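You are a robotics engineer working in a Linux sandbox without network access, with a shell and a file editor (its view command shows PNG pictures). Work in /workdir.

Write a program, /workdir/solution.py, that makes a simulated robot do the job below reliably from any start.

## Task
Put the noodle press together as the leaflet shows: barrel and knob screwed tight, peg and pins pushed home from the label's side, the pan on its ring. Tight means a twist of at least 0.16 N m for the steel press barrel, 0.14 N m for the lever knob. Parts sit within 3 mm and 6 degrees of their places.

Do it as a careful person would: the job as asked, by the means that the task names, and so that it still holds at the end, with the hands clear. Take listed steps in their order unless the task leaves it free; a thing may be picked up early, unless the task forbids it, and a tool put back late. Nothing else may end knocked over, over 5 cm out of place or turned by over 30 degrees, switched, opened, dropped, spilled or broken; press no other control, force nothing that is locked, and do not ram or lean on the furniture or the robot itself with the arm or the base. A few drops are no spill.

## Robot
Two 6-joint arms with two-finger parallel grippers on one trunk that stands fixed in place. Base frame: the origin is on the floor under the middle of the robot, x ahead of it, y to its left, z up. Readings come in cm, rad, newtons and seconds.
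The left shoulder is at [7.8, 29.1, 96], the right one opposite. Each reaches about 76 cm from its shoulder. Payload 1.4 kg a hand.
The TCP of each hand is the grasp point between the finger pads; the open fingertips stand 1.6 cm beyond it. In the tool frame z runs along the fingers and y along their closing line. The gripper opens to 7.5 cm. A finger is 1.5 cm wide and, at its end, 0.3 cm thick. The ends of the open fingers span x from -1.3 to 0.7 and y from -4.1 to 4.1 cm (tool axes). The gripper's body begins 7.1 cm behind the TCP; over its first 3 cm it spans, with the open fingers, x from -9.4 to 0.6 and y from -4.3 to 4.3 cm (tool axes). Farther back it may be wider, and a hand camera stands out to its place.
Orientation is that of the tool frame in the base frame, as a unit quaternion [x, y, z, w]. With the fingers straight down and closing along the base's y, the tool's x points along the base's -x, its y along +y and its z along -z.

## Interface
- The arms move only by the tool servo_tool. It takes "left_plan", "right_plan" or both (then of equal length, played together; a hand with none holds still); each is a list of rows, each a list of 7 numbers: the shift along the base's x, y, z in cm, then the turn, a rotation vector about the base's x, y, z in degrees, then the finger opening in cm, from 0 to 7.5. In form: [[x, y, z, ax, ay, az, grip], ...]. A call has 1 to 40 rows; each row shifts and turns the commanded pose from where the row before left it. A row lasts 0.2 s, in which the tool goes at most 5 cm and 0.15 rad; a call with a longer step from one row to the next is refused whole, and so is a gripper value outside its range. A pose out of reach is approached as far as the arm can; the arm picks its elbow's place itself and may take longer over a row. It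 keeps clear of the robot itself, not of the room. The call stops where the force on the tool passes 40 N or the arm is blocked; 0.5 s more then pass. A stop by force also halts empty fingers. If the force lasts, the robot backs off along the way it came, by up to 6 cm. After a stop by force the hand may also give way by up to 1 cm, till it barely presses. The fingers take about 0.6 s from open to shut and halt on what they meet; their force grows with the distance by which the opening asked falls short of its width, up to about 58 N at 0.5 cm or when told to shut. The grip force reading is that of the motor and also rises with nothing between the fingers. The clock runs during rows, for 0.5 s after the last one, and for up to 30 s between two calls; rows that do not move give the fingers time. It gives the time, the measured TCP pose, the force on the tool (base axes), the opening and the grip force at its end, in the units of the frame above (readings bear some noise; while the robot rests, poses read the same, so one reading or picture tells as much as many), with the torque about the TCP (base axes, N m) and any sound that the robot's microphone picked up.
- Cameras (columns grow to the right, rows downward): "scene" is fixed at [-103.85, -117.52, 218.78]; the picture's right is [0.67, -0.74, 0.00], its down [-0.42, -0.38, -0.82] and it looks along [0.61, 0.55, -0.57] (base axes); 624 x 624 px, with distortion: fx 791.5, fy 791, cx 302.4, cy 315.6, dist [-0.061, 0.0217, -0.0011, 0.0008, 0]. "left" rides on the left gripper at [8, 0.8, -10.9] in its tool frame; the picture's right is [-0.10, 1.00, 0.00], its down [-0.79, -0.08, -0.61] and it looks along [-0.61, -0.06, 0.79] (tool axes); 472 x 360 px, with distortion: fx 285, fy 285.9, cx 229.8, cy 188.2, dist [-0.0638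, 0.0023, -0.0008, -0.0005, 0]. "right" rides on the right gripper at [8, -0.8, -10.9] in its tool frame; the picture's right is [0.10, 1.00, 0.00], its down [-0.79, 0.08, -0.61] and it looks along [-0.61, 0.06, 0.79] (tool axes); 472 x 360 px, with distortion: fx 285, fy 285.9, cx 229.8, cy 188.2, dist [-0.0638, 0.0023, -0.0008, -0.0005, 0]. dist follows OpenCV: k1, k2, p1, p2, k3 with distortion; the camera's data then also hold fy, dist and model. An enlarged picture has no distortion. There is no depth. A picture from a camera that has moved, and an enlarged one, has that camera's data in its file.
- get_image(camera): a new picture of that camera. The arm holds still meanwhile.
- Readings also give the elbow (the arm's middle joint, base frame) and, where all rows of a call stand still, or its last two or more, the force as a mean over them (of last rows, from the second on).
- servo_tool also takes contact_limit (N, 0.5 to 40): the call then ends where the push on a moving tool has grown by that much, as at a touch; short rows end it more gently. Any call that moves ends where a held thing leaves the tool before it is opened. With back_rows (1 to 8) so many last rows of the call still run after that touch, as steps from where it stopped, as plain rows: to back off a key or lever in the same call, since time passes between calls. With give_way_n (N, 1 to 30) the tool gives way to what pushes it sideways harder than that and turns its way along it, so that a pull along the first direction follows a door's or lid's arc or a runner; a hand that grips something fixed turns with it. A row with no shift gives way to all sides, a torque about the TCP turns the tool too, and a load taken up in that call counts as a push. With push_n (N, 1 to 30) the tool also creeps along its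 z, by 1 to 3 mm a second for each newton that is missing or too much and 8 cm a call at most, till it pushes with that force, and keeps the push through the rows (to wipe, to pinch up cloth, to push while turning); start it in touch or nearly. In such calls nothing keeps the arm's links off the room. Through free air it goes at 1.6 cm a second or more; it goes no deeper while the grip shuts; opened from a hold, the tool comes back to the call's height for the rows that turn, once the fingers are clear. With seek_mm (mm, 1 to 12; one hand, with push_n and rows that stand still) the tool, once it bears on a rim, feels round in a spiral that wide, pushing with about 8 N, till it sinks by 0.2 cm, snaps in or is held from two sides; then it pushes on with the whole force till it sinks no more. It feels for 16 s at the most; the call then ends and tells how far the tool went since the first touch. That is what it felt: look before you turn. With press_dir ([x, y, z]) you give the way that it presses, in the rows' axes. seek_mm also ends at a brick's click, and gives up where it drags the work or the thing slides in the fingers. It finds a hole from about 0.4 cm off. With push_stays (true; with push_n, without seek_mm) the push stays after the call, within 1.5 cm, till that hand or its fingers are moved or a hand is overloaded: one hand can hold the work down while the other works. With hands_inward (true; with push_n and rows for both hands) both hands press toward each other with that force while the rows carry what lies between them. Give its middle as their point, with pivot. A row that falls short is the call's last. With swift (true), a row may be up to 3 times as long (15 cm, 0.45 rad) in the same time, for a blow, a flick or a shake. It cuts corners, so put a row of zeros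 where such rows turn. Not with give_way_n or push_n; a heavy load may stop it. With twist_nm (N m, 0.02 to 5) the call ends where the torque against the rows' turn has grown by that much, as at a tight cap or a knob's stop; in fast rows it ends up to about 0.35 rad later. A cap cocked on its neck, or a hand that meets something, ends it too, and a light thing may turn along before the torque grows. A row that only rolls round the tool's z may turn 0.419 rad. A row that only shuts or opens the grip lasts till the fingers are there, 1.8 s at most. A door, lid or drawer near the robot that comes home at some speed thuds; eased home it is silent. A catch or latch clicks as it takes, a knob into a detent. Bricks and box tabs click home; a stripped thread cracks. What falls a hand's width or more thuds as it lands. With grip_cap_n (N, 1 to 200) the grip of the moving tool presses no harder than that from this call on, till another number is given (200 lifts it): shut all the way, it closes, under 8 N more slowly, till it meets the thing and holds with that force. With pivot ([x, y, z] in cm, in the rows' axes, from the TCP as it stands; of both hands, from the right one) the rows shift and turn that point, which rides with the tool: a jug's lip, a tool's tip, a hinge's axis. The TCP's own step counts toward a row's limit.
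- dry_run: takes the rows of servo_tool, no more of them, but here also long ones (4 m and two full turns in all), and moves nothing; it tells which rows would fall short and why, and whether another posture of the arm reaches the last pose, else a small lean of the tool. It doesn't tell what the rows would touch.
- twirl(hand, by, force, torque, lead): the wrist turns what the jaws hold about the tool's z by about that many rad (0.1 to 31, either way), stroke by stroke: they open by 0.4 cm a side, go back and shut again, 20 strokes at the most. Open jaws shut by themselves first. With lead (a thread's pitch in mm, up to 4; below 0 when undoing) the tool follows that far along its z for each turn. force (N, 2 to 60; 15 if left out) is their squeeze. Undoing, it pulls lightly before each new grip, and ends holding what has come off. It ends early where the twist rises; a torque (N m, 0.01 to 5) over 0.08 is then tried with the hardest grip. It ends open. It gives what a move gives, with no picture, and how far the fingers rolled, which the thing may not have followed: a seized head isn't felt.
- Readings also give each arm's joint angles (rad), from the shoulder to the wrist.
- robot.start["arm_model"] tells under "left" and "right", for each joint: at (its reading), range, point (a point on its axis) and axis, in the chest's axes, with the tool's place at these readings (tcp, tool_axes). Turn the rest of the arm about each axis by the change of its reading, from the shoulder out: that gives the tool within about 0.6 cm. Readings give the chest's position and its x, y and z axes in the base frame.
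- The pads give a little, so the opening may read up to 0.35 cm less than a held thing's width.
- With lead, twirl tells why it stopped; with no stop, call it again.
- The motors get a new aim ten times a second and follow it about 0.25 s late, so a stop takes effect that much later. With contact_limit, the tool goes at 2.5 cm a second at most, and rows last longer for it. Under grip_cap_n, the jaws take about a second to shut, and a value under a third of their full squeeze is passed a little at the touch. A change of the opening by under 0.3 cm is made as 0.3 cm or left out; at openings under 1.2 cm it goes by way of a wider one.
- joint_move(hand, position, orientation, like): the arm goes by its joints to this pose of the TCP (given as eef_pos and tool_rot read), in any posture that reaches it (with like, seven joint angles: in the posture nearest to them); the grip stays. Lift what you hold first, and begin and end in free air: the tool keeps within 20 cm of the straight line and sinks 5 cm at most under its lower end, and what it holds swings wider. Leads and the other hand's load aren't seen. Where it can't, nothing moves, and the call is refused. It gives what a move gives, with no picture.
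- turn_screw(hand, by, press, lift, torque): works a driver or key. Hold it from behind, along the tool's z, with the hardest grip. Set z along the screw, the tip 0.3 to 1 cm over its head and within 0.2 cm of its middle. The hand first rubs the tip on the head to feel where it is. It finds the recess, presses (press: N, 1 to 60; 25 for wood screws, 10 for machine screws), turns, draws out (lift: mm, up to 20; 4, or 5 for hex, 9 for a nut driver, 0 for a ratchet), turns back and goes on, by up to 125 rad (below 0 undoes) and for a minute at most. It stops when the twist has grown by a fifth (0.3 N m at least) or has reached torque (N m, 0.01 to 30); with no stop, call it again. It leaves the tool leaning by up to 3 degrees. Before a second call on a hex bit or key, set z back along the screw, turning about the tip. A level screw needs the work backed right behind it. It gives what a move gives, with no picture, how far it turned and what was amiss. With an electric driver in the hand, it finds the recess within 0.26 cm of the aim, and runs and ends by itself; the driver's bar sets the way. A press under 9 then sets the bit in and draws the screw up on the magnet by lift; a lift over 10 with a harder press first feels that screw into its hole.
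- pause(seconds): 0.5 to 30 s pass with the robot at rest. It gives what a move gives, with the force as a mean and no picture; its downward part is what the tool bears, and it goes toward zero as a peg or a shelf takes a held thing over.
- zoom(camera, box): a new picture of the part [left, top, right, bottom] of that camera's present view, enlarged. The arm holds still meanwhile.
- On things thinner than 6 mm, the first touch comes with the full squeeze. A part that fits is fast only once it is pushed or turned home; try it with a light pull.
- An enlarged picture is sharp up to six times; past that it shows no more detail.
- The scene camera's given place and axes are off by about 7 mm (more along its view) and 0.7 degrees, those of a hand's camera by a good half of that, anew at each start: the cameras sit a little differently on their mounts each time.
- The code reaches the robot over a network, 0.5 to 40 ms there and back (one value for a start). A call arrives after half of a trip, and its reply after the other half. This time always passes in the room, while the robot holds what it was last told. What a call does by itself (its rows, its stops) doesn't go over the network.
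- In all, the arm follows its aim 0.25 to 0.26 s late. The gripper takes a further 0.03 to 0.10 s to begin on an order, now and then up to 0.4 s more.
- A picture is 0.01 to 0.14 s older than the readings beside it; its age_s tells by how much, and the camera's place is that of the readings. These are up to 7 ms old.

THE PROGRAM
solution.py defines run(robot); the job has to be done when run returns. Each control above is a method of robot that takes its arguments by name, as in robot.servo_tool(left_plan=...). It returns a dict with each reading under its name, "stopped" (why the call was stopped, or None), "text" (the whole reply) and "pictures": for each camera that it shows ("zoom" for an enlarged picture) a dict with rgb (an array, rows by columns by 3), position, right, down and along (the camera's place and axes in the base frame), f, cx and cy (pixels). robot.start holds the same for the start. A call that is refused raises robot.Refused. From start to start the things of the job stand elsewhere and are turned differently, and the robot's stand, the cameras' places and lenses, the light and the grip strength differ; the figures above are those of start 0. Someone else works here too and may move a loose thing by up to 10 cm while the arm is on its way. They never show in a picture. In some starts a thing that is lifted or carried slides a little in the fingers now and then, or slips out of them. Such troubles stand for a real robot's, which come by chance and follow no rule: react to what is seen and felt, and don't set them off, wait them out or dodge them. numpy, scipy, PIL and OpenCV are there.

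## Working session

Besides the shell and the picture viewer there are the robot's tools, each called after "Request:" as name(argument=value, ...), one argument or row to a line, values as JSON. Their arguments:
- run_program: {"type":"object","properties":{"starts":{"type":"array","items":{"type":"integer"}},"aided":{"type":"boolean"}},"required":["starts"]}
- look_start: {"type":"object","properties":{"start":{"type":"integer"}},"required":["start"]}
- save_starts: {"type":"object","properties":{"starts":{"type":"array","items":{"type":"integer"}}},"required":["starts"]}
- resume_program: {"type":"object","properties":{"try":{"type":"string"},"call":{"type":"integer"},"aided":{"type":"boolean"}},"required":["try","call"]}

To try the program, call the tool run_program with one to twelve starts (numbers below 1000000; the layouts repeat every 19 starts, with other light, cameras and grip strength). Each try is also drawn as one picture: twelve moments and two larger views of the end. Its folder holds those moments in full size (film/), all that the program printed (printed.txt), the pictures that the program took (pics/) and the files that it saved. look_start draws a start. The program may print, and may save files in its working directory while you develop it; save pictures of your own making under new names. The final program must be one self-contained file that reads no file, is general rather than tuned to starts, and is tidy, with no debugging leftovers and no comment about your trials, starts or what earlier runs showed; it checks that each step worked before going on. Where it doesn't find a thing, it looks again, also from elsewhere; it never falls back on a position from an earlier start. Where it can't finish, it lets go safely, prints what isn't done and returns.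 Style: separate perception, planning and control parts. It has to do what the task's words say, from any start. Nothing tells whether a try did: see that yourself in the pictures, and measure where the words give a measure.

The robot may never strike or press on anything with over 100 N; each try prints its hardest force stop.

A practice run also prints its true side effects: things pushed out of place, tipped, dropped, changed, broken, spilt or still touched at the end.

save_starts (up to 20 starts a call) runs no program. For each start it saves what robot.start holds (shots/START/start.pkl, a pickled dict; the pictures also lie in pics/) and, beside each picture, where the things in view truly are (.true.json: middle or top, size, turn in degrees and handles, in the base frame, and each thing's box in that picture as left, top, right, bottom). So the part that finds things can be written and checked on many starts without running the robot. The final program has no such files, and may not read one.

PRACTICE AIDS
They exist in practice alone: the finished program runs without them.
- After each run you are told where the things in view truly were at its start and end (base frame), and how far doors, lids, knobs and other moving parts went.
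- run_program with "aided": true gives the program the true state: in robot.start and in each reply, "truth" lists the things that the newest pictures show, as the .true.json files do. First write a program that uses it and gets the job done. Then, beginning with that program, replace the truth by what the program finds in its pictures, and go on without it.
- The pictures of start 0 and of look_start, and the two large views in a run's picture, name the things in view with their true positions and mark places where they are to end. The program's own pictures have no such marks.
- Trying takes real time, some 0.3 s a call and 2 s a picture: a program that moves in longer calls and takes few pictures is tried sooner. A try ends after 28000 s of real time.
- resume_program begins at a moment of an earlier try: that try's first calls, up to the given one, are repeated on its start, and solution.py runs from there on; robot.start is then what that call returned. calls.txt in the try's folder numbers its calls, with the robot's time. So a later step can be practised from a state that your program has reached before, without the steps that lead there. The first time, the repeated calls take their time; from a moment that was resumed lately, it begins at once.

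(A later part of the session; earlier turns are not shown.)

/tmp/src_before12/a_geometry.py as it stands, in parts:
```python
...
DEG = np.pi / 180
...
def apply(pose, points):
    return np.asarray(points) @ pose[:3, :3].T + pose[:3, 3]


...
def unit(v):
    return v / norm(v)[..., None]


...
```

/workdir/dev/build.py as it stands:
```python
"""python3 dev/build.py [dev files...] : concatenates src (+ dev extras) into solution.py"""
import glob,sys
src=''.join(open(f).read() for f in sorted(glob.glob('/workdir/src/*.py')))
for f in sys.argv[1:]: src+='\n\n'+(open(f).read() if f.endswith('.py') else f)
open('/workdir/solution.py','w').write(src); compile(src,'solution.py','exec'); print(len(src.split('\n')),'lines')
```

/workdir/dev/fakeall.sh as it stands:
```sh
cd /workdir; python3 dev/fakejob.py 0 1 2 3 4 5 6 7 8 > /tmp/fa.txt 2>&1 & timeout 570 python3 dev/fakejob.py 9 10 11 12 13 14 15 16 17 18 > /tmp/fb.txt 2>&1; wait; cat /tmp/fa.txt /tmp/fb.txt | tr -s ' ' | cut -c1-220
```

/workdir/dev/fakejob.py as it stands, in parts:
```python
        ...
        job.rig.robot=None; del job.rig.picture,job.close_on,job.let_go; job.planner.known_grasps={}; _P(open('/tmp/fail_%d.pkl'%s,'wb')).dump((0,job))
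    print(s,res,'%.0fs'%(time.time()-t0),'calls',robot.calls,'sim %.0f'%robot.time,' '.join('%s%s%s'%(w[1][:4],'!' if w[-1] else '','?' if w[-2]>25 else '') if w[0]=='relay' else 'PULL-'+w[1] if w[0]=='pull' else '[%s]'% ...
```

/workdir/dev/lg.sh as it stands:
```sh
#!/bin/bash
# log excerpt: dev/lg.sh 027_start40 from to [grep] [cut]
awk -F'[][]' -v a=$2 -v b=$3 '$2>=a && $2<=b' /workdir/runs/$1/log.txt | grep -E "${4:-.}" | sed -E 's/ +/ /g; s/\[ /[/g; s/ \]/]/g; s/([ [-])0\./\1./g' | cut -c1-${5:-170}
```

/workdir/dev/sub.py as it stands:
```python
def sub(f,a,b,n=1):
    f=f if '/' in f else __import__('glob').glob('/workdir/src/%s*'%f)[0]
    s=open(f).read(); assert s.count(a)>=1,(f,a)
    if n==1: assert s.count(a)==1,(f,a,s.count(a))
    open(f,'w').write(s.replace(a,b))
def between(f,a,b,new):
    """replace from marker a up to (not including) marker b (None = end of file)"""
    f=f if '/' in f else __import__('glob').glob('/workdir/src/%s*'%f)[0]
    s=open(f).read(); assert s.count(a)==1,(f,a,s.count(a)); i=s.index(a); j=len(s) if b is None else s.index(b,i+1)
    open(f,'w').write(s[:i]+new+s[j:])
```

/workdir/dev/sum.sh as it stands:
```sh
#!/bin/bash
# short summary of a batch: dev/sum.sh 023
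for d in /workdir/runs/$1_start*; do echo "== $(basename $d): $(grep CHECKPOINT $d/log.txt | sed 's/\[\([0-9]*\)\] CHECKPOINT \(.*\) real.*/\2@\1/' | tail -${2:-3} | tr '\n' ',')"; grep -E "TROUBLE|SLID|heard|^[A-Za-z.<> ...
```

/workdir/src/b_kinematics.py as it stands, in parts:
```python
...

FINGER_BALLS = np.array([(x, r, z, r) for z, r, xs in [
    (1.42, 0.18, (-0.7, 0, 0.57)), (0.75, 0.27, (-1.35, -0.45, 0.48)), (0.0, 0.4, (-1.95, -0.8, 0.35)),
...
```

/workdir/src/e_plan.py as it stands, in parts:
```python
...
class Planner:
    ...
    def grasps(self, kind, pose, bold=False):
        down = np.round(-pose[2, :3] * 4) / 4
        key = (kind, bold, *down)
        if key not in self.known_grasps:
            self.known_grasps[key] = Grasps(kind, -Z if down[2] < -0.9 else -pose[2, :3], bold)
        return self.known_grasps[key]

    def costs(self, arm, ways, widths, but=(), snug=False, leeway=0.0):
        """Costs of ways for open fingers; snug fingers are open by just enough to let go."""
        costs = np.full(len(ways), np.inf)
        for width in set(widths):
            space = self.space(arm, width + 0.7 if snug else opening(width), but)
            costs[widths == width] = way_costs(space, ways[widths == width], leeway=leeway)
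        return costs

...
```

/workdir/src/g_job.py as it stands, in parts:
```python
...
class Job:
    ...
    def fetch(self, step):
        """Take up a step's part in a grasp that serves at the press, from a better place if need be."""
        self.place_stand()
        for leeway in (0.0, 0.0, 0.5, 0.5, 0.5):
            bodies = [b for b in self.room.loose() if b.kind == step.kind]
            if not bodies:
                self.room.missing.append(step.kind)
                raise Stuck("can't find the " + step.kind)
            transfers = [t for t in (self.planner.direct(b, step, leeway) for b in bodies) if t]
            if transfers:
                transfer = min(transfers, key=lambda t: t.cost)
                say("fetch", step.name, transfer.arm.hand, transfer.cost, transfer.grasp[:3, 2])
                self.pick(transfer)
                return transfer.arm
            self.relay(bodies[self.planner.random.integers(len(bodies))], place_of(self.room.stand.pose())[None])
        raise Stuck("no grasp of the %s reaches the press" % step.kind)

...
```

```bash
cd /workdir && cat > /tmp/e1.py <<'EOF'
exec(open('dev/sub.py').read())
sub('b_kin', '''FINGER_BALLS = np.array(''', '''EYE = np.array([8.0, 0.0, -10.9])
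FINGER_BALLS = np.array(''')
sub('g_job', '''transfer.cost, transfer.grasp[:3, 2])''', '''transfer.cost, transfer.grasp[:3, 2], "eye", round(np.arccos(-unit(apply(transfer.grasp, EYE))[1]) / DEG))''')
s=open('dev/fakejob.py').read()
s=s.replace("else '|' if w[0]=='fetch'","else ('|' if w[1][-3:] not in('pin','peg') else '|%.1f/%d'%(w[4][1],w[-1])) if w[0]=='fetch'")
open('dev/fakejob.py','w').write(s)
EOF
python3 /tmp/e1.py; python3 dev/build.py dev/hooks.py dev/exp1.py; bash dev/fakeall.sh
```

```text
3114 lines
0 OK 17s calls 350 sim 716 upri leve peg die! | | | | upri | |0.5/89 | pin |0.2/108 pin |0.5/25 | knob | pan | 
1 OK 18s calls 325 sim 690 leve | | | | upri | peg |0.5/89 | |0.8/7 |0.6/16 PULL-head PULL-head head | knob | pan | 
2 OK 20s calls 353 sim 754 die upri leve pan | | | | upri | |0.8/7 | pin! |0.6/79 pin |0.6/79 head | knob | | 
3 OK 19s calls 353 sim 731 die upri leve | | | | | peg |0.5/89 | pin |0.6/79 pin |0.6/79 head | knob | pan | 
4 OK 16s calls 335 sim 728 die | barr | | upri | upri | peg! |0.5/89 | |0.8/7 pin |0.6/79 head | knob | | 
5 OK 17s calls 302 sim 669 leve | | | | | |0.5/87 | pin |0.5/89 pin |0.5/25 head | knob | | 
6 OK 19s calls 346 sim 705 die leve pin | | | | | peg |0.3/99 | |0.3/99 pin |0.5/25 PULL-head PULL-head head | knob | | 
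7 OK 15s calls 296 sim 643 leve | | | | upri | |0.2/108 | |0.3/99 |0.6/16 PULL-head PULL-head | knob | pan | 
8 OK 18s calls 340 sim 729 leve peg | | | | upri | |0.5/89 | pin |0.6/79 pin |0.6/79 head | knob | pan! | 
9 OK 16s calls 342 sim 736 knob upri | barr | | | | peg |0.2/108 leve | pin |0.6/79 pin |0.6/79 head | | | 
10 OK 18s calls 336 sim 719 upri leve barr | | | | upri | |0.2/108 | |0.3/99 pin |0.5/25 head | knob | | 
11 OK 20s calls 358 sim 744 die leve | barr | | | upri | peg |0.5/89 | pin! |0.6/79 pin |0.6/79 head | knob | pan | 
12 OK 16s calls 319 sim 658 plun leve peg pan | | | | | |0.5/89 | pin |0.6/79 pin |0.5/25 head | | | 
13 OK 13s calls 281 sim 605 leve! peg | | plun | | | |0.5/89 | |0.8/7 pin |0.5/25 | | pan | 
14 OK 18s calls 358 sim 776 upri upri leve? peg? | | | | | peg |0.5/89 leve | |0.3/99 pin |0.6/79 head | knob | pan | 
15 OK 16s calls 299 sim 656 die | | | | | |0.8/7 leve | |0.2/108 pin |0.5/89 head | knob | pan | 
16 OK 16s calls 323 sim 691 leve pin | | | | | peg |0.5/89 | |0.5/89 pin |0.6/79 head | knob | pan | 
17 OK 21s calls 356 sim 782 die leve | | | | upri | peg |0.5/89 | pin |0.6/79 pin |0.6/79 head | knob | pan | 
18 OK 14s calls 325 sim 684 leve | | | | | peg |0.5/89 | pin |0.2/108 pin |0.5/25 PULL-head PULL-head head | | | 
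```

```bash
cd /workdir && cat > /tmp/e1.py <<'EOF'
exec(open('dev/sub.py').read())
between('e_plan', '''        fit = (grasps.costs < 2) &''', '''

SCREWED, DRIVEN =''', '''        costs = np.where(grasps.costs < 2, 0.0, np.inf)
        if self.kind in SCREWED:
            costs[grasps.poses[:, 2, 2] > -0.999] = np.inf
        if self.kind in DRIVEN:
            end_on = -unit(grasps.poses[:, :3] @ np.r_[EYE, 1])[:, 1]
            costs += np.where(end_on > 0.93, np.inf, 1.5 * (1 - grasps.poses[:, 1, 2]) + np.maximum(end_on, 0))
        return costs
''')
EOF
cat dev/sub.py; python3 /tmp/e1.py; grep -n "def liking" -A16 src/e_plan.py; python3 dev/build.py dev/hooks.py dev/exp1.py; bash dev/fakeall.sh
```

```text
def sub(f,a,b,n=1):
    f=f if '/' in f else __import__('glob').glob('/workdir/src/%s*'%f)[0]
    s=open(f).read(); assert s.count(a)>=1,(f,a)
    if n==1: assert s.count(a)==1,(f,a,s.count(a))
    open(f,'w').write(s.replace(a,b))
def between(f,a,b,new):
    """replace from marker a up to (not including) marker b (None = end of file)"""
    f=f if '/' in f else __import__('glob').glob('/workdir/src/%s*'%f)[0]
    s=open(f).read(); assert s.count(a)==1,(f,a,s.count(a)); i=s.index(a); j=len(s) if b is None else s.index(b,i+1)
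    open(f,'w').write(s[:i]+new+s[j:])
255:    def liking(self, grasps):
256-        """Extra costs of grasps: a screw is held along its axis; a pin nearly in line, yet with its tip in sight."""
257-        costs = np.where(grasps.costs < 2, 0.0, np.inf)
258-        if self.kind in SCREWED:
259-            costs[grasps.poses[:, 2, 2] > -0.999] = np.inf
260-        if self.kind in DRIVEN:
261-            end_on = -unit(grasps.poses[:, :3] @ np.r_[EYE, 1])[:, 1]
262-            costs += np.where(end_on > 0.93, np.inf, 1.5 * (1 - grasps.poses[:, 1, 2]) + np.maximum(end_on, 0))
263-        return costs
264-
265-
266-SCREWED, DRIVEN = ("barrel", "knob"), ("peg", "pin")
267-UPRIGHTS = ["first upright", "second upright"]
268-STEPS = [
269-    Step("die", "die", (4, 0, 10.6), (0, 0, 0.8), spin=1.2),
270-    Step("barrel", "barrel", (4, 0, 12.3), (0, 0, 0.8), hover=1.0),
271-    Step("plunger", "plunger", (4, 0, 10.9), (0, 0, 6.4), aim=0.06, spin=0.8),
3118 lines
0 OK 16s calls 352 sim 719 upri leve peg die! | | | | upri | |0.5/89 | pin |0.2/108 pin |0.3/99 | knob | pan | 
1 OK 19s calls 351 sim 743 leve | | | | upri | peg |0.5/89 | pin |0.2/108 pin |0.6/79 PULL-head PULL-head head | knob | pan | 
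2 OK 19s calls 366 sim 761 die upri leve pan | | | | upri | peg |0.5/89 | pin! |0.5/89 pin |0.5/89 head | knob | | 
3 OK 18s calls 354 sim 732 die upri leve | | | | | peg |0.5/89 | pin |0.6/79 pin |0.6/79 head | knob | pan | 
4 OK 16s calls 347 sim 741 die | barr | | upri | upri | peg! |0.5/89 | pin |0.5/89 pin |0.6/79 head | knob | | 
5 OK 15s calls 301 sim 662 leve | | | | | |0.5/89 | pin |0.5/89 pin |0.5/89 head | knob | | 
6 OK 19s calls 348 sim 715 die leve pin | | | | | peg |0.3/99 | |0.3/99 pin |0.3/99 PULL-head PULL-head head | knob | | 
7 OK 15s calls 309 sim 671 leve | | | | upri | |0.2/108 | |0.3/99 pin |0.6/79 PULL-head PULL-head | knob | pan | 
8 OK 17s calls 340 sim 729 leve peg | | | | upri | |0.5/89 | pin |0.6/79 pin |0.6/79 head | knob | pan! | 
9 OK 14s calls 343 sim 732 knob upri | barr | | | | peg |0.2/108 leve | pin |0.6/79 pin |0.6/79 head | | | 
10 OK 17s calls 336 sim 719 upri leve barr | | | | upri | |0.2/108 | |0.3/99 pin |0.5/89 head | knob | | 
11 OK 19s calls 358 sim 744 die leve | barr | | | upri | peg |0.5/89 | pin! |0.6/79 pin |0.6/79 head | knob | pan | 
12 OK 15s calls 322 sim 671 plun leve peg pan | | | | | |0.5/89 | pin |0.6/79 pin |0.5/89 head | | | 
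13 OK 14s calls 297 sim 641 leve! peg | | plun | | | |0.5/89 | pin |0.2/108 pin |0.6/79 | | pan | 
14 OK 16s calls 358 sim 777 upri upri leve? peg? | | | | | peg |0.5/89 leve | |0.3/99 pin |0.6/79 head | knob | pan | 
15 OK 15s calls 313 sim 674 die | | | | | peg |0.5/89 leve | |0.2/108 pin |0.5/89 head | knob | pan | 
16 OK 15s calls 323 sim 691 leve pin | | | | | peg |0.5/89 | |0.5/89 pin |0.6/79 head | knob | pan | 
17 OK 20s calls 356 sim 782 die leve | | | | upri | peg |0.5/89 | pin |0.6/79 pin |0.6/79 head | knob | pan | 
18 OK 15s calls 324 sim 682 leve | | | | | peg |0.5/89 | pin |0.2/108 pin |0.5/89 PULL-head PULL-head head | | | 
```

Request:
run_program(
  starts=[69,70,71,72,73,74,75,76,77,78,79,80],
)

```text
start 69: the program ran to its end; ended at 1829 s after 1068 calls; force stops 0; side effects: none; picture: runs/039_start69/film.png
truly, at the start (base frame, cm): noodle press stand middle [50.5, 18.0, 83.9], turned -90.0 degrees; brass noodle die middle [28.8, 38.2, 75.2], turned -154.0 degrees; forked plunger middle [39.3, 27.8, 79.0], turned -13.0 degrees; press upright middle [63.7, -0.9, 82.5], turned -150.0 degrees; press upright middle [66.0, 14.2, 82.5], turned -99.0 degrees; head block middle [64.5, -24.5, 74.9], turned -14.0 degrees; press lever middle [30.3, 18.9, 75.3], turned -102.0 degrees; long wooden peg middle [39.0, 17.5, 74.6], turned -171.0 degrees; red-headed steel pin middle [44.7, -24.1, 74.6], turned -43.0 degrees; red-headed steel pin middle [27.1, -5.4, 74.6], turned -123.0 degrees; small noodle pan middle [53.7, 45.9, 76.0], turned -20.0 degrees; steel press barrel middle [38.9, 50.2, 76.5], turned 56.0 degrees; lever knob middle [26.4, -18.4, 75.7], turned 130.0 degrees; pin rest middle [34.5, -10.0, 75.0],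 turned -90.0 degrees; slotted block middle [52.0, -7.0, 75.3], turned -90.0 degrees
truly, at the end (base frame, cm): noodle press stand middle [41.0, 22.5, 83.9], turned -156.0 degrees; brass noodle die middle [37.3, 20.9, 85.9], turned -36.0 degrees; forked plunger middle [37.3, 20.9, 90.0], turned 24.0 degrees; press upright middle [49.0, 28.0, 91.0], turned -156.0 degrees; press upright middle [50.4, 24.7, 91.0], turned -156.0 degrees; head block middle [49.7, 26.4, 98.4], turned 24.0 degrees; press lever middle [38.0, 21.2, 93.8], turned -156.0 degrees; long wooden peg middle [49.4, 27.0, 84.0], turned -156.0 degrees; red-headed steel pin middle [49.3, 27.1, 93.8], turned -155.0 degrees; red-headed steel pin middle [37.3, 20.8, 93.8], turned -156.0 degrees; small noodle pan middle [35.9, 24.3, 77.6], turned -157.0 degrees; steel press barrel middle [37.3, 20.9, 89.0], turned 112.0 degrees
END 1068 12

start 70: the program ran to its end; ended at 1993 s after 1148 calls; force stops 0; side effects: none; picture: runs/039_start70/film.png
truly, at the start (base frame, cm): noodle press stand middle [44.8, 19.9, 83.9], turned 90.0 degrees; brass noodle die middle [42.4, 45.4, 75.2], turned 114.0 degrees; forked plunger middle [59.3, 55.3, 79.0], turned -69.0 degrees; press upright middle [40.6, 0.2, 82.5], turned -169.0 degrees; press upright middle [61.9, 5.5, 82.5], turned 159.0 degrees; head block middle [53.7, -10.9, 74.9], turned -100.0 degrees; press lever middle [60.3, 29.8, 75.3], turned 88.0 degrees; long wooden peg middle [31.8, 16.5, 74.6], turned -8.0 degrees; red-headed steel pin middle [53.7, -21.6, 74.6], turned -141.0 degrees; red-headed steel pin middle [32.3, -17.5, 74.6], turned -10.0 degrees; small noodle pan middle [45.3, 57.2, 76.0], turned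 89.0 degrees; steel press barrel middle [30.9, 52.8, 76.5], turned -25.0 degrees; lever knob middle [28.3, 2.9, 75.7], turned -84.0 degrees; pin rest middle [34.5, -5.0, 75.0], turned -90.0 degrees; slotted block middle [52.0, -2.0, 75.3], turned -90.0 degrees
truly, at the end (base frame, cm): noodle press stand middle [42.2, 23.4, 83.9], turned -158.0 degrees; brass noodle die middle [38.5, 21.8, 85.9], turned -158.0 degrees; forked plunger middle [38.5, 21.9, 90.0], turned 22.0 degrees; press upright middle [51.7, 25.3, 91.0], turned -158.0 degrees; press upright middle [50.3, 28.6, 91.0], turned -158.0 degrees; head block middle [51.0, 26.9, 98.4], turned -158.0 degrees; press lever middle [39.1, 22.1, 93.8], turned -158.0 degrees; long wooden peg middle [50.7, 27.6, 84.0], turned -158.0 degrees; red-headed steel pin middle [50.7, 27.6, 93.8], turned -157.0 degrees; red-headed steel pin middle [38.6, 21.7, 93.8], turned -157.0 degrees; small noodle pan middle [37.0, 25.3, 77.6], turned -158.0 degrees; steel press barrel middle [38.5, 21.8, 89.0], turned 54.0 degrees; lever knob middle [27.6, 17.4, 95.8], turned 40.0 degrees
END 1148 12

start 71: the program ran to its end; ended at 2110 s after 1050 calls; force stops 0; side effects: np cheek on the floor; picture: runs/039_start71/film.png
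truly, at the start (base frame, cm): noodle press stand middle [48.1, 32.6, 83.9], turned 0.0 degrees; brass noodle die middle [35.3, 65.5, 75.2], turned -70.0 degrees; forked plunger middle [46.1, 57.3, 79.0], turned 173.0 degrees; press upright middle [43.0, 14.5, 82.5], turned -179.0 degrees; press upright middle [51.6, 19.3, 82.5], turned 9.0 degrees; head block middle [61.0, 12.1, 74.9], turned 9.0 degrees; press lever middle [50.1, 48.2, 75.3], turned 16.0 degrees; long wooden peg middle [31.7, 10.8, 74.6], turned -85.0 degrees; red-headed steel pin middle [46.5, -7.2, 74.6], turned -69.0 degrees; red-headed steel pin middle [46.0, -15.0, 74.6], turned 38.0 degrees; small noodle pan middle [50.2, 74.4, 76.0], turned 110.0 degrees; steel press barrel middle [30.8, 46.1, 76.5], turned 177.0 degrees; lever knob middle [65.1, -9.6, 75.7], turned 42.0 degrees; pin rest middle [29.5, 0.0, 75.0], turned -90.0 degrees; slotted block middle [47.0, 3.0, 75.3], turned -90.0 degrees
truly, at the end (base frame, cm): noodle press stand middle [41.6, 23.4, 83.9], turned -158.0 degrees; brass noodle die middle [37.9, 21.8, 85.9], turned -99.0 degrees; forked plunger middle [37.9, 21.8, 90.0], turned -158.0 degrees; press upright middle [51.0, 25.2, 91.0], turned -158.0 degrees; press upright middle [26.4, 46.5, 0.8], turned -2.0 degrees; head block middle [61.0, 12.1, 74.9], turned 9.0 degrees; press lever middle [35.7, -19.4, 75.3], turned -99.0 degrees; long wooden peg middle [23.5, -4.7, 74.6], turned 2.0 degrees; red-headed steel pin middle [46.5, -7.2, 74.6], turned -69.0 degrees; red-headed steel pin middle [46.0, -15.0, 74.6], turned 38.0 degrees; small noodle pan middle [50.2, 74.4, 76.0], turned 110.0 degrees; steel press barrel middle [37.9, 21.8, 89.0], turned -24.0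 degrees; lever knob middle [65.1, -9.6, 75.7], turned 42.0 degrees
Stuck('no way to take the upright')
END 1050 4

start 72: the program ran to its end; ended at 1719 s after 998 calls; force stops 0; side effects: none; picture: runs/039_start72/film.png
truly, at the start (base frame, cm): noodle press stand middle [52.1, 24.1, 83.9], turned 91.0 degrees; brass noodle die middle [30.9, 12.7, 75.2], turned -130.0 degrees; forked plunger middle [22.5, 40.3, 79.0], turned 56.0 degrees; press upright middle [34.2, -25.3, 82.5], turned -36.0 degrees; press upright middle [33.1, 4.2, 82.5], turned -46.0 degrees; head block middle [58.2, -15.7, 74.9], turned -16.0 degrees; press lever middle [38.7, 52.4, 75.3], turned 49.0 degrees; long wooden peg middle [35.8, -14.6, 74.6], turned -174.0 degrees; red-headed steel pin middle [22.6, 6.1, 74.6], turned 18.0 degrees; red-headed steel pin middle [41.3, -24.6, 74.6], turned 110.0 degrees; small noodle pan middle [60.1, 56.2, 76.0], turned 153.0 degrees; steel press barrel middle [32.3, 33.7, 76.5], turned -48.0 degrees; lever knob middle [56.4, -6.3, 75.7], turned -96.0 degrees; pin rest middle [29.5, -10.0, 75.0], turned -90.0 degrees; slotted block middle [47.0, -7.0, 75.3], turned -90.0 degrees
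truly, at the end (base frame, cm): noodle press stand middle [40.6, 22.9, 83.9], turned -157.0 degrees; brass noodle die middle [37.0, 21.3, 85.9], turned 143.0 degrees; forked plunger middle [37.0, 21.3, 90.0], turned 23.0 degrees; press upright middle [48.6, 28.4, 91.0], turned 24.0 degrees; press upright middle [50.0, 25.1, 91.0], turned 23.0 degrees; head block middle [49.3, 26.7, 98.4], turned -156.0 degrees; press lever middle [37.6, 21.7, 93.8], turned -156.0 degrees; long wooden peg middle [49.1, 27.3, 84.0], turned -156.0 degrees; red-headed steel pin middle [49.0, 27.4, 93.8], turned -156.0 degrees; small noodle pan middle [35.4, 24.7, 77.6], turned -156.0 degrees; steel press barrel middle [37.0, 21.3, 89.0], turned 5.0 degrees; lever knob middle [26.2, 16.7, 95.8], turned -37.0 degrees; slotted block middle [47.0, -7.0, 75.3], turned -90.0 degrees; pin rest middle [29.5, -10.0, 75.0], turned -90.0 degrees
Stuck('no view for the left camera')
END 998 12

start 73: the program ran to its end; ended at 2038 s after 1202 calls; force stops 0; side effects: none; picture: runs/039_start73/film.png
truly, at the start (base frame, cm): noodle press stand middle [51.2, 23.5, 83.9], turned 40.0 degrees; brass noodle die middle [33.8, 50.8, 75.2], turned 117.0 degrees; forked plunger middle [27.9, 65.5, 79.0], turned -18.0 degrees; press upright middle [30.0, -20.6, 82.5], turned -173.0 degrees; press upright middle [48.9, -8.7, 82.5], turned -163.0 degrees; head block middle [49.6, -20.5, 74.9], turned -47.0 degrees; press lever middle [31.2, 24.8, 75.3], turned -92.0 degrees; long wooden peg middle [28.1, -8.2, 74.6], turned -176.0 degrees; red-headed steel pin middle [27.5, 18.6, 74.6], turned 1.0 degrees; red-headed steel pin middle [41.8, -14.4, 74.6], turned 13.0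 degrees; small noodle pan middle [63.2, 60.3, 76.0], turned 48.0 degrees; steel press barrel middle [44.3, 44.6, 76.5], turned 78.0 degrees; lever knob middle [70.3, -6.9, 75.7], turned 176.0 degrees; pin rest middle [34.5, -5.0, 75.0], turned -90.0 degrees; slotted block middle [52.0, -2.0, 75.3], turned -90.0 degrees
truly, at the end (base frame, cm): noodle press stand middle [40.3, 22.7, 83.9], turned -154.0 degrees; brass noodle die middle [36.7, 21.0, 85.9], turned -34.0 degrees; forked plunger middle [36.7, 20.9, 90.0], turned 26.0 degrees; press upright middle [48.0, 28.6, 91.0], turned -153.0 degrees; press upright middle [49.6, 25.4, 91.0], turned -154.0 degrees; head block middle [48.8, 27.0, 98.4], turned -154.0 degrees; press lever middle [37.3, 21.2, 93.8], turned -154.0 degrees; long wooden peg middle [48.5, 27.6, 84.0], turned -153.0 degrees; red-headed steel pin middle [48.4, 27.6, 93.8], turned -153.0 degrees; red-headed steel pin middle [36.8, 20.9, 93.7], turned -154.0 degrees; small noodle pan middle [35.1, 24.3, 77.6], turned -154.0 degrees; steel press barrel middle [36.7, 21.0, 89.0], turned 104.0 degrees; lever knob middle [26.2, 15.8, 95.8], turned 52.0 degrees
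END 1202 12

start 74: the program ran to its end; ended at 2012 s after 1145 calls; force stops 0; side effects: none; picture: runs/039_start74/film.png
truly, at the start (base frame, cm): noodle press stand middle [51.9, 7.3, 83.9], turned -105.0 degrees; brass noodle die middle [29.3, 29.5, 75.2], turned -165.0 degrees; forked plunger middle [31.4, 36.9, 79.0], turned -175.0 degrees; press upright middle [28.5, -13.1, 82.5], turned 62.0 degrees; press upright middle [51.6, -31.0, 82.5], turned -9.0 degrees; head block middle [68.3, -23.8, 74.9], turned -154.0 degrees; press lever middle [32.8, 8.3, 75.3], turned -111.0 degrees; long wooden peg middle [27.2, -21.8, 74.6], turned -31.0 degrees; red-headed steel pin middle [65.7, -14.0, 74.6], turned -41.0 degrees; red-headed steel pin middle [58.7, -34.0, 74.6], turned 132.0 degrees; small noodle pan middle [61.9, 44.1, 76.0], turned 33.0 degrees; steel press barrel middle [38.5, 40.5, 76.5], turned 74.0 degrees; lever knob middle [38.1, -37.5, 75.7], turned 179.0 degrees; pin rest middle [34.5, -20.0, 75.0], turned -90.0 degrees; slotted block middle [52.0, -17.0, 75.3], turned -90.0 degrees
truly, at the end (base frame, cm): noodle press stand middle [42.1, 22.9, 83.9], turned -157.0 degrees; brass noodle die middle [38.4, 21.3, 85.9], turned 23.0 degrees; forked plunger middle [38.4, 21.3, 90.0], turned -157.0 degrees; press upright middle [51.6, 25.0, 91.0], turned -157.0 degrees; press upright middle [50.2, 28.3, 91.0], turned 23.0 degrees; head block middle [50.8, 26.6, 98.4], turned -157.0 degrees; press lever middle [39.2, 21.6, 93.8], turned -157.0 degrees; long wooden peg middle [50.6, 27.3, 84.0], turned -157.0 degrees; red-headed steel pin middle [38.5, 21.2, 93.8], turned -157.0 degrees; red-headed steel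 pin middle [50.6, 27.4, 93.8], turned -157.0 degrees; small noodle pan middle [36.9, 24.8, 77.6], turned -156.0 degrees; steel press barrel middle [38.4, 21.3, 89.0], turned 140.0 degrees; lever knob middle [27.7, 16.8, 95.8], turned 111.0 degrees
END 1145 12

start 75: the program ran to its end; ended at 2031 s after 1217 calls; force stops 0; side effects: none; picture: runs/039_start75/film.png
truly, at the start (base frame, cm): noodle press stand middle [51.6, 12.3, 83.9], turned -13.0 degrees; brass noodle die middle [39.3, 37.1, 75.2], turned 67.0 degrees; forked plunger middle [28.7, 44.2, 79.0], turned -57.0 degrees; press upright middle [41.8, -13.8, 82.5], turned -167.0 degrees; press upright middle [51.2, -15.3, 82.5], turned -159.0 degrees; head block middle [73.2, -9.9, 74.9], turned -104.0 degrees; press lever middle [30.5, 22.1, 75.3], turned -80.0 degrees; long wooden peg middle [27.3, -19.0, 74.6], turned 151.0 degrees; red-headed steel pin middle [60.4, -21.7, 74.6], turned 112.0 degrees; red-headed steel pin middle [36.4, -26.9, 74.6], turned 112.0 degrees; small noodle pan middle [54.9, 54.5, 76.0], turned -114.0 degrees; steel press barrel middle [35.7, 47.9, 76.5], turned 6.0 degrees; lever knob middle [28.4, -5.4, 75.7], turned -80.0 degrees; pin rest middle [34.5, -10.0, 75.0], turned -90.0 degrees; slotted block middle [52.0, -7.0, 75.3], turned -90.0 degrees
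truly, at the end (base frame, cm): noodle press stand middle [41.1, 22.9, 83.9], turned -160.0 degrees; brass noodle die middle [37.3, 21.6, 85.9], turned -41.0 degrees; forked plunger middle [37.3, 21.6, 90.0], turned -161.0 degrees; press upright middle [50.6, 24.5, 91.0], turned -160.0 degrees; press upright middle [49.4, 27.8, 91.0], turned -160.0 degrees; head block middle [50.0, 26.2, 98.4], turned -160.0 degrees; press lever middle [38.0, 21.8, 93.8], turned -160.0 degrees; long wooden peg middle [49.7, 26.8, 84.0], turned -160.0 degrees; red-headed steel pin middle [49.7, 26.9, 93.8], turned -148.0 degrees; small noodle pan middle [36.1, 24.9, 77.6], turned -160.0 degrees; steel press barrel middle [37.3, 21.6, 89.0], turned 74.0 degrees; pin rest middle [34.5, -10.0, 75.0], turned -90.0 degrees; slotted block middle [52.0, -7.0, 75.3], turned -90.0 degrees
Stuck('no view for the left camera')
END 1217 12

start 76: the program ran to its end; ended at 1968 s after 1132 calls; force stops 0; side effects: none; picture: runs/039_start76/film.png
truly, at the start (base frame, cm): noodle press stand middle [52.9, 15.2, 83.9], turned -87.0 degrees; brass noodle die middle [61.3, 42.9, 75.2], turned -36.0 degrees; forked plunger middle [52.4, 40.0, 79.0], turned 163.0 degrees; press upright middle [55.1, -18.6, 82.5], turned 0.0 degrees; press upright middle [36.4, 24.6, 82.5], turned -130.0 degrees; head block middle [34.7, 3.2, 74.9], turned -87.0 degrees; press lever middle [28.0, 31.1, 75.3], turned 93.0 degrees; long wooden peg middle [29.9, 10.4, 74.6], turned -104.0 degrees; red-headed steel pin middle [30.4, -24.8, 74.6], turned -137.0 degrees; red-headed steel pin middle [56.5, -25.8, 74.6], turned 82.0 degrees; small noodle pan middle [44.7, 57.0, 76.0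], turned -162.0 degrees; steel press barrel middle [38.3, 40.7, 76.5], turned 119.0 degrees; lever knob middle [63.6, -7.6, 75.7], turned -87.0 degrees; pin rest middle [34.5, -10.0, 75.0], turned -90.0 degrees; slotted block middle [52.0, -7.0, 75.3], turned -90.0 degrees
truly, at the end (base frame, cm): noodle press stand middle [41.5, 23.1, 83.9], turned -166.0 degrees; brass noodle die middle [37.6, 22.2, 85.9], turned -106.0 degrees; forked plunger middle [37.6, 22.2, 90.0], turned -166.0 degrees; press upright middle [50.2, 27.2, 91.0], turned 15.0 degrees; press upright middle [51.1, 23.8, 91.0], turned -166.0 degrees; head block middle [50.7, 25.5, 98.4], turned -166.0 degrees; press lever middle [38.3, 22.4, 93.8], turned -166.0 degrees; long wooden peg middle [50.5, 26.2, 84.0], turned -166.0 degrees; red-headed steel pin middle [50.5, 26.1, 93.8], turned -165.0 degrees; red-headed steel pin middle [37.6, 22.1, 93.8], turned -166.0 degrees; small noodle pan middle [36.7, 25.7, 77.6], turned -166.0 degrees; steel press barrel middle [37.6, 22.2, 89.0], turned 149.0 degrees; slotted block middle [52.0, -7.0, 75.3], turned -90.0 degrees
Stuck('no view for the left camera')
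END 1132 12

start 77: the program ran to its end; ended at 1965 s after 1181 calls; force stops 0; side effects: none; picture: runs/039_start77/film.png
truly, at the start (base frame, cm): noodle press stand middle [54.1, 27.0, 83.9], turned 94.0 degrees; brass noodle die middle [31.6, 51.6, 75.2], turned -62.0 degrees; forked plunger middle [60.4, 7.5, 79.0], turned 64.0 degrees; press upright middle [31.9, -4.3, 82.5], turned -28.0 degrees; press upright middle [65.6, -12.3, 82.5], turned -102.0 degrees; head block middle [67.7, 1.0, 74.9], turned -164.0 degrees; press lever middle [34.5, 22.0, 75.3], turned -109.0 degrees; long wooden peg middle [44.7, 1.9, 74.6], turned 5.0 degrees; red-headed steel pin middle [55.4, -12.9, 74.6], turned -114.0 degrees; red-headed steel pin middle [49.3, -20.5, 74.6], turned -123.0 degrees; small noodle pan middle [59.0, 62.0, 76.0], turned 5.0 degrees; steel press barrel middle [44.6, 49.3, 76.5], turned -71.0 degrees; lever knob middle [40.3, -18.2, 75.7], turned -148.0 degrees; pin rest middle [39.5, -5.0, 75.0], turned -90.0 degrees; slotted block middle [57.0, -2.0, 75.3], turned -90.0 degrees
truly, at the end (base frame, cm): noodle press stand middle [40.9, 22.1, 83.9], turned -154.0 degrees; brass noodle die middle [37.4, 20.3, 85.9], turned 86.0 degrees; forked plunger middle [37.4, 20.3, 90.0], turned 26.0 degrees; press upright middle [50.3, 24.7, 91.0], turned 26.0 degrees; press upright middle [48.7, 27.9, 91.0], turned -154.0 degrees; head block middle [49.5, 26.3, 98.4], turned 27.0 degrees; press lever middle [38.0, 20.6, 93.8], turned -154.0 degrees; long wooden peg middle [49.2, 26.9, 84.0], turned -154.0 degrees; red-headed steel pin middle [37.5, 20.2, 93.8], turned -154.0 degrees; red-headed steel pin middle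 [49.1, 26.9, 93.8], turned -153.0 degrees; small noodle pan middle [35.7, 23.6, 77.6], turned -154.0 degrees; steel press barrel middle [37.4, 20.3, 89.0], turned 74.0 degrees; pin rest middle [39.5, -5.0, 75.0], turned -90.0 degrees; slotted block middle [57.0, -2.0, 75.3], turned -90.0 degrees
Stuck('no view for the left camera')
END 1181 12

start 78: the program ran to its end; ended at 2194 s after 1398 calls; force stops 0; side effects: none; picture: runs/039_start78/film.png
truly, at the start (base frame, cm): noodle press stand middle [55.0, 10.3, 83.9], turned 77.0 degrees; brass noodle die middle [32.2, 25.0, 75.2], turned 68.0 degrees; forked plunger middle [30.9, 52.9, 79.0], turned 44.0 degrees; press upright middle [32.6, 5.9, 82.5], turned -73.0 degrees; press upright middle [46.2, -36.0, 82.5], turned 36.0 degrees; head block middle [61.0, -27.3, 74.9], turned -173.0 degrees; press lever middle [25.9, 15.4, 75.3], turned -88.0 degrees; long wooden peg middle [41.1, -16.1, 74.6], turned -170.0 degrees; red-headed steel pin middle [32.6, -17.0, 75.6], turned -72.0 degrees; red-headed steel pin middle [50.1, -24.4, 74.6], turned -1.0 degrees; small noodle pan middle [51.7, 45.6, 76.0], turned -160.0 degrees; steel press barrel middle [33.2, 42.6, 76.5], turned -13.0 degrees; lever knob middle [61.9, -13.1, 75.7], turned 88.0 degrees; pin rest middle [33.1, -16.8, 75.0], turned -72.0 degrees; slotted block middle [52.0, -12.0, 75.3], turned -90.0 degrees
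truly, at the end (base frame, cm): noodle press stand middle [40.7, 22.2, 83.9], turned -156.0 degrees; brass noodle die middle [37.0, 20.5, 85.9], turned 144.0 degrees; forked plunger middle [37.0, 20.6, 90.0], turned 24.0 degrees; press upright middle [50.1, 24.4, 91.0], turned 24.0 degrees; press upright middle [48.6, 27.7, 91.0], turned 24.0 degrees; head block middle [49.3, 26.0, 98.4], turned -156.0 degrees; press lever middle [37.6, 20.9, 93.8], turned -156.0 degrees; long wooden peg middle [49.1, 26.6, 84.0], turned -156.0 degrees; red-headed steel pin middle [49.0, 26.7, 93.8], turned -155.0 degrees; red-headed steel pin middle [37.1, 20.4, 93.8], turned -156.0 degrees; small noodle pan middle [35.3, 23.9, 77.6], turned -156.0 degrees; steel press barrel middle [37.0, 20.5, 89.0], turned 102.0 degrees; lever knob middle [26.3, 15.8, 95.8], turned 169.0 degrees
Stuck('no view for the left camera')
END 1398 12

start 79: the program ran to its end; ended at 1991 s after 1207 calls; force stops 0; side effects: none; picture: runs/039_start79/film.png
truly, at the start (base frame, cm): noodle press stand middle [55.5, 28.0, 83.9], turned -90.0 degrees; brass noodle die middle [36.5, 18.5, 75.2], turned -77.0 degrees; forked plunger middle [68.1, 19.8, 79.0], turned 118.0 degrees; press upright middle [69.3, 3.5, 82.5], turned -97.0 degrees; press upright middle [31.9, 8.1, 82.5], turned 28.0 degrees; head block middle [54.7, -10.1, 74.9], turned -9.0 degrees; press lever middle [43.8, 26.5, 75.3], turned -84.0 degrees; long wooden peg middle [46.8, -6.8, 74.6], turned 14.0 degrees; red-headed steel pin middle [39.0, 0.0, 75.6], turned -90.0 degrees; red-headed steel pin middle [32.6, -10.9, 74.6], turned -98.0 degrees; small noodle pan middle [48.6, 65.1, 76.0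], turned 111.0 degrees; steel press barrel middle [38.1, 50.5, 76.5], turned 31.0 degrees; lever knob middle [40.3, -13.6, 75.7], turned -7.0 degrees; pin rest middle [39.5, 0.0, 75.0], turned -90.0 degrees; slotted block middle [57.0, 3.0, 75.3], turned -90.0 degrees
truly, at the end (base frame, cm): noodle press stand middle [41.1, 22.8, 83.9], turned -158.0 degrees; brass noodle die middle [37.4, 21.3, 85.9], turned -38.0 degrees; forked plunger middle [37.4, 21.3, 90.0], turned -158.0 degrees; press upright middle [49.2, 28.0, 91.0], turned -158.0 degrees; press upright middle [50.6, 24.7, 91.0], turned 22.0 degrees; head block middle [49.9, 26.3, 98.4], turned -158.0 degrees; press lever middle [38.0, 21.5, 93.8], turned -158.0 degrees; long wooden peg middle [49.7, 27.0, 84.0], turned -158.0 degrees; red-headed steel pin middle [49.6, 27.0, 93.8], turned -157.0 degrees; small noodle pan middle [36.0, 24.8, 77.6], turned -158.0 degrees; lever knob middle [26.5, 16.9, 95.8], turned -104.0 degrees; pin rest middle [39.5, -0.1, 75.0], turned -89.0 degrees; slotted block middle [57.0, 3.0, 75.3], turned -90.0 degrees
Stuck('no view for the left camera')
END 1207 12

start 80: the program ran to its end; ended at 3211 s after 2448 calls; force stops 0; side effects: none; picture: runs/039_start80/film.png
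truly, at the start (base frame, cm): noodle press stand middle [49.9, 6.5, 83.9], turned 117.0 degrees; brass noodle die middle [47.2, 28.9, 75.2], turned -36.0 degrees; forked plunger middle [25.8, 5.2, 79.0], turned -130.0 degrees; press upright middle [55.0, -24.9, 82.5], turned 10.0 degrees; press upright middle [67.6, -25.1, 82.5], turned 175.0 degrees; head block middle [52.3, -33.3, 74.9], turned -176.0 degrees; press lever middle [32.6, 46.9, 75.3], turned 112.0 degrees; long wooden peg middle [35.9, -16.0, 75.6], turned -96.0 degrees; red-headed steel pin middle [34.8, -38.3, 74.6], turned -176.0 degrees; red-headed steel pin middle [43.8, -16.3, 74.6], turned -180.0 degrees; small noodle pan middle [56.5, 48.5, 76.0], turned -84.0 degrees; steel press barrel middle [63.4, 32.7, 76.5], turned 82.0 degrees; lever knob middle [70.3, -30.6, 75.7], turned 148.0 degrees; pin rest middle [34.5, -20.9, 75.0], turned -96.0 degrees; slotted block middle [52.0, -17.0, 75.3], turned -90.0 degrees
truly, at the end (base frame, cm): noodle press stand middle [40.9, 23.1, 83.9], turned -156.0 degrees; brass noodle die middle [37.2, 21.5, 85.9], turned -97.0 degrees; forked plunger middle [37.2, 21.5, 90.0], turned 41.0 degrees; press upright middle [50.3, 25.2, 91.0], turned -156.0 degrees; press upright middle [48.9, 28.5, 91.0], turned 24.0 degrees; head block middle [52.3, -33.3, 74.9], turned -176.0 degrees; press lever middle [46.4, -2.6, 75.3], turned -178.0 degrees; long wooden peg middle [49.3, 27.5, 84.0], turned -156.0 degrees; red-headed steel pin middle [34.8, -38.3, 74.6], turned -176.0 degrees; red-headed steel pin middle [43.8, -16.3, 74.6], turned -180.0 degrees; small noodle pan middle [56.5, 48.5, 76.0], turned -84.0 degrees; steel press barrel middle [37.2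, 21.5, 89.0], turned -61.0 degrees; lever knob middle [70.3, -30.6, 75.7], turned 148.0 degrees; pin rest middle [34.6, -21.0, 75.0], turned -96.0 degrees
Stuck('the lever does not go in')
END 2448 6
```

```bash
cd /workdir; bash dev/sum.sh 039 2 14 130 | cut -c1-170
```

```text
== 039_start69: knob@1017,pan@1062,
[174] TROUBLE the stand is not where it was
[222] SLID die 0.67 0.91 [-0.06  0.04  0.85  0.    0.02  0.01] down [-0.17  0.01  0.98]
[720] SLID pin 0.73 0.73 [-0.39  0.01  0.22 -0.    0.06 -0.  ] down [-0.24  0.    0.97]
== 039_start70: knob@1060,pan@1142,
[612] TROUBLE the lever is off its seat
[758] TROUBLE the pin is not where it was
[872] TROUBLE the stand is not where it was
[1078] TROUBLE the pan is not where it was
== 039_start71: plunger@538,first upright@585,
[308] !! ['heard: thud, thud'] None
[340] TROUBLE the upright is not where it was
[456] TROUBLE the fingers walk off
[589] TROUBLE stopped in row 6 (left hand): the held thing left the tool; the commanded pose is now the measured one
[593] TROUBLE the upright is not where it was
[645] TROUBLE the upright is not where it was
[681] TROUBLE the upright is not where it was
[742] TROUBLE missed the upright
[754] TROUBLE missed the upright
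[759] TROUBLE the upright is not where it was
[902] TROUBLE can't find the upright
[1022] TROUBLE can't find the upright
[1048] TROUBLE no way to take the upright
<run_path>.Stuck: no way to take the upright
== 039_start72: knob@933,pan@997,
<run_path>.Stuck: no view for the left camera
== 039_start73: knob@1122,pan@1195,
[98] SLID pin 0.69 0.86 [-0.09 -0.04  0.28  0.   -0.09 -0.01] down [ 0.07 -0.01  1.  ]
[104] TROUBLE the pin is not where it was
[301] TROUBLE the fingers walk off
[538] TROUBLE the lever is not where it was
[693] TROUBLE the pin is not where it was
[716] TROUBLE the pin is not where it was
[1133] SLID pan 0.65 1.31 [-0.57  0.11 -0.19 -0.08 -0.01  0.06] down [0.65 0.   0.76]
[1157] SLID pan 0.67 0.74 [-0.01  0.02  0.13  0.   -0.05 -0.01] down [-0.65 -0.02  0.76]
== 039_start74: knob@1078,pan@1140,
[107] TROUBLE the die is not where it was
[503] SLID peg 0.78 0.8 [-0.39  0.07  0.15 -0.01  0.06  0.01] down [-0.22 -0.    0.98]
[664] TROUBLE the pin is not where it was
[1090] SLID pan 0.68 1.38 [-0.11  0.13  0.02 -0.07  0.01  0.02] down [0.34 0.   0.94]
== 039_start75: knob@1172,pan@1216,
[789] TROUBLE the pin is not where it was
[821] TROUBLE the pin is not where it was
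<run_path>.Stuck: no view for the left camera
== 039_start76: knob@1074,pan@1131,
[168] SLID peg 0.83 0.85 [-0.4   0.03  0.27 -0.    0.05  0.  ] down [-0.23 -0.    0.97]
[514] SLID peg 0.79 0.87 [-0.25 -0.01  0.72  0.   -0.01  0.  ] down [-0.43  0.5   0.75]
[753] TROUBLE the pin is not where it was
[905] SLID knob 0.6 0.97 [-0.66 -0.08  0.03  0.02 -0.1  -0.01] down [ 0.5  -0.    0.87]
[1104] SLID pan 0.56 0.94 [-0.1   0.01  0.61  0.    0.06 -0.  ] down [-0.65 -0.02  0.76]
<run_path>.Stuck: no view for the left camera
== 039_start77: knob@1121,pan@1180,
[404] SLID upright 0.73 1.56 [ 0.87 -0.04  0.73 -0.01 -0.09 -0.  ] down [0.65 0.   0.76]
[555] SLID lever 0.72 1.05 [ 0.11 -0.    0.16  0.   -0.05 -0.  ] down [0.51 0.   0.86]
[653] TROUBLE missed the pin
[666] SLID pin 0.8 1.18 [-0.22 -0.02  0.32  0.01  0.15  0.  ] down [0.71 0.   0.71]
[922] TROUBLE the knob is not where it was
[1134] SLID pan 0.72 1.32 [-0.11  0.07  0.13 -0.07 -0.02  0.05] down [0.64 0.   0.77]
[1156] SLID pan 0.69 0.85 [ 0.12 -0.02  0.18  0.01 -0.06  0.  ] down [-0.65 -0.01  0.76]
<run_path>.Stuck: no view for the left camera
== 039_start78: knob@1361,pan@1397,
[80] SLID pan 0.76 0.82 [-0.   -0.02 -0.21  0.01 -0.05 -0.  ] down [ 0.17 -0.    0.99]
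[132] TROUBLE the die is not where it was
[512] SLID peg 0.76 0.71 [-0.31 -0.06  0.55 -0.   -0.01  0.01] down [-0.44  0.5   0.75]
[541] SLID peg 0.51 3.08 [-1.47 -0.05  2.67  0.01 -0.    0.  ] down [-0.42  0.51  0.75]
[543] TROUBLE the peg has shifted in the fingers
[550] SLID peg 0.46 2.42 [ 1.36  0.04 -2.   -0.01 -0.05 -0.  ] down [-0.5  -0.01  0.87]
[556] SLID peg 0.77 0.85 [ 0.31  0.01 -0.62 -0.    0.02 -0.  ] down [-0.47  0.5   0.73]
[1079] TROUBLE the head block does not go in
<run_path>.Stuck: no view for the left camera
== 039_start79: knob@1155,pan@1206,
[874] SLID pin 0.61 0.76 [ 0.1  -0.03 -0.17 -0.01  0.08  0.02] down [-0.55  0.51  0.66]
<run_path>.Stuck: no view for the left camera
== 039_start80: second upright@456,peg@562,
[88] TROUBLE the die is not where it was
[359] SLID upright 0.73 0.7 [-0.05 -0.01 -0.04  0.01 -0.05  0.  ] down [ 0.5  -0.04  0.87]
[770] TROUBLE the lever does not go in
[955] TROUBLE the lever does not go in
[1166] TROUBLE the lever does not go in
[1344] TROUBLE the lever does not go in
[1525] TROUBLE the lever does not go in
[1564] TROUBLE the stand is not where it was
[1764] TROUBLE the lever does not go in
[1999] TROUBLE the lever does not go in
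[2214] TROUBLE the lever does not go in
[2434] TROUBLE the lever does not go in
<run_path>.Stuck: the lever does not go in
```

```bash
cd /workdir && bash dev/lg.sh 039_start71 0 2000 'TROUBLE|inserted|inspect|SLID|relay|fetch|search|found|hand|pull|!!|CHECK|line up' 170 | head -70
```

```text
[71] CHECKPOINT cal real 162 s
[71] search ['leaflet'] 3
[86] found [('pin', array([47.64, -16.21, .66]), np.float64(1.0)), ('barrel', array([31.26, 46.36, -.06]), np.float64(1.0))]
[86] search ['leaflet'] 4
[106] found [('pin', array([47.64, -16.21, .66]), np.float64(1.0)), ('barrel', array([31.26, 46.36, -.06]), np.float64(1.0))]
[106] search ['leaflet'] 9
[148] found [('pin', array([47.64, -16.21, .66]), np.float64(1.0)), ('barrel', array([31.26, 46.36, -.06]), np.float64(1.0))]
[148] search ['leaflet'] 9
[189] found [('pin', array([47.64, -16.21, .66]), np.float64(1.0)), ('barrel', array([31.26, 46.36, -.06]), np.float64(1.0))]
[189] relay lever left [36. -19. -1.74] 5.5 .0
[205] relay upright left [33. 78.5 1.19] 3.01 .0
[221] relay upright left [27. 57.5 -1.63] 3.02 .0
[236] relay peg right [24.12 -7.29 .04] 7.04 .0
[304] CHECKPOINT stand real 472 s
[304] fetch die left 2.31 [.17 .3 -.94] eye 50
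[308] !! ['heard: thud, thud'] None
[311] line up die .8
[330] inserted die True True short by -.04
[337] inspect die .67 [-.01 . .] [.12 .15 -.]
[337] CHECKPOINT die real 504 s
[337] fetch barrel left 1.58 [. . -1.] eye 97
[340] TROUBLE the upright is not where it was
[341] search ['upright'] 3
[369] found [('barrel', array([31.35, 46.44, -.06]), np.float64(1.0)), ('upright', array([68.38, 11.49, -2.83]), np.float64(0.04))]
[369] fetch barrel left 1.57 [. . -1.] eye 114
[376] line up barrel .93
[447] !! [] stopped in row 24 (left hand): the torque grew by the amount asked; the commanded pose is now the measured one
[451] !! [] stopped in row 26 (left hand): the held thing left the tool; the commanded pose is now the measured one
[456] TROUBLE the fingers walk off
[466] inspect barrel .76 [. .03 .1] [.02 -.05 -.]
[486] inserted barrel True True short by .28
[495] inspect barrel .75 [-. .01 .1] [.08 .01 .]
[495] CHECKPOINT barrel real 813 s
[495] fetch plunger left 1.23 [-.5 . -.87] eye 90
[502] line up plunger .6
[531] inserted plunger True True short by .01
[538] inspect plunger .71 [. -. .] [.05 -.33 .19]
[538] CHECKPOINT plunger real 916 s
[538] fetch first upright left 1.23 [.5 . -.87] eye 90
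[545] line up first upright .59
[578] inserted first upright True True short by -.03
[585] inspect first upright .69 [-.01 -.01 -.01] [.05 -.12 -.37]
[585] CHECKPOINT first upright real 1000 s
[589] !! [] stopped in row 6 (left hand): the held thing left the tool; the commanded pose is now the measured one
[589] TROUBLE stopped in row 6 (left hand): the held thing left the tool; the commanded pose is now the measured one
[593] TROUBLE the upright is not where it was
[594] search ['upright'] 3
[610] found [('pin', array([47.64, -16.21, .66]), np.float64(1.0)), ('barrel', array([37.3 , 21.56, -2.75]), np.float64(1.0))]
[610] search ['upright'] 4
[641] found [('barrel', array([37.3 , 21.56, -2.75]), np.float64(1.0)), ('upright', array([58.86, 31.4 , -.45]), np.float64(0.02))]
[645] TROUBLE the upright is not where it was
[646] search ['upright'] 3
[673] found [('barrel', array([37.3 , 21.56, -2.75]), np.float64(1.0)), ('upright', array([42.2 , 16.55, -1.26]), np.float64(-.01))]
[677] pull upright right [-.29 -.35 -.25] [.2 -1.7 7.4]
[678] pull upright right [-.89 -.64 -1.77] [4.5 6.6 -.8]
[681] TROUBLE the upright is not where it was
[682] search ['upright'] 3
[700] found [('pin', array([47.64, -16.21, .66]), np.float64(1.0)), ('barrel', array([37.3 , 21.56, -2.75]), np.float64(1.0))]
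[700] search ['upright'] 4
[732] found [('barrel', array([37.3 , 21.56, -2.75]), np.float64(1.0)), ('upright', array([58.44, 20.42, -1.91]), np.float64(0.04))]
[732] handover upright left [39.9 13.23 106.89] [array([.97, -.17, -.17, -.39, .07, 6.57]), array([. , . , -1. , . , . , 14.4])]
[742] TROUBLE missed the upright
[743] relay upright left [30. 38. -.8] 6.07 .35
[754] TROUBLE missed the upright
[759] TROUBLE the upright is not where it was
[760] search ['upright'] 3
[789] found [('pin', array([47.64, -16.21, .66]), np.float64(1.0)), ('barrel', array([37.3 , 21.56, -2.75]), np.float64(1.0))]
[789] search ['upright'] 4
[809] found [('pin', array([47.64, -16.21, .66]), np.float64(1.0)), ('barrel', array([37.3 , 21.56, -2.75]), np.float64(1.0))]
[809] search ['upright'] 9
```

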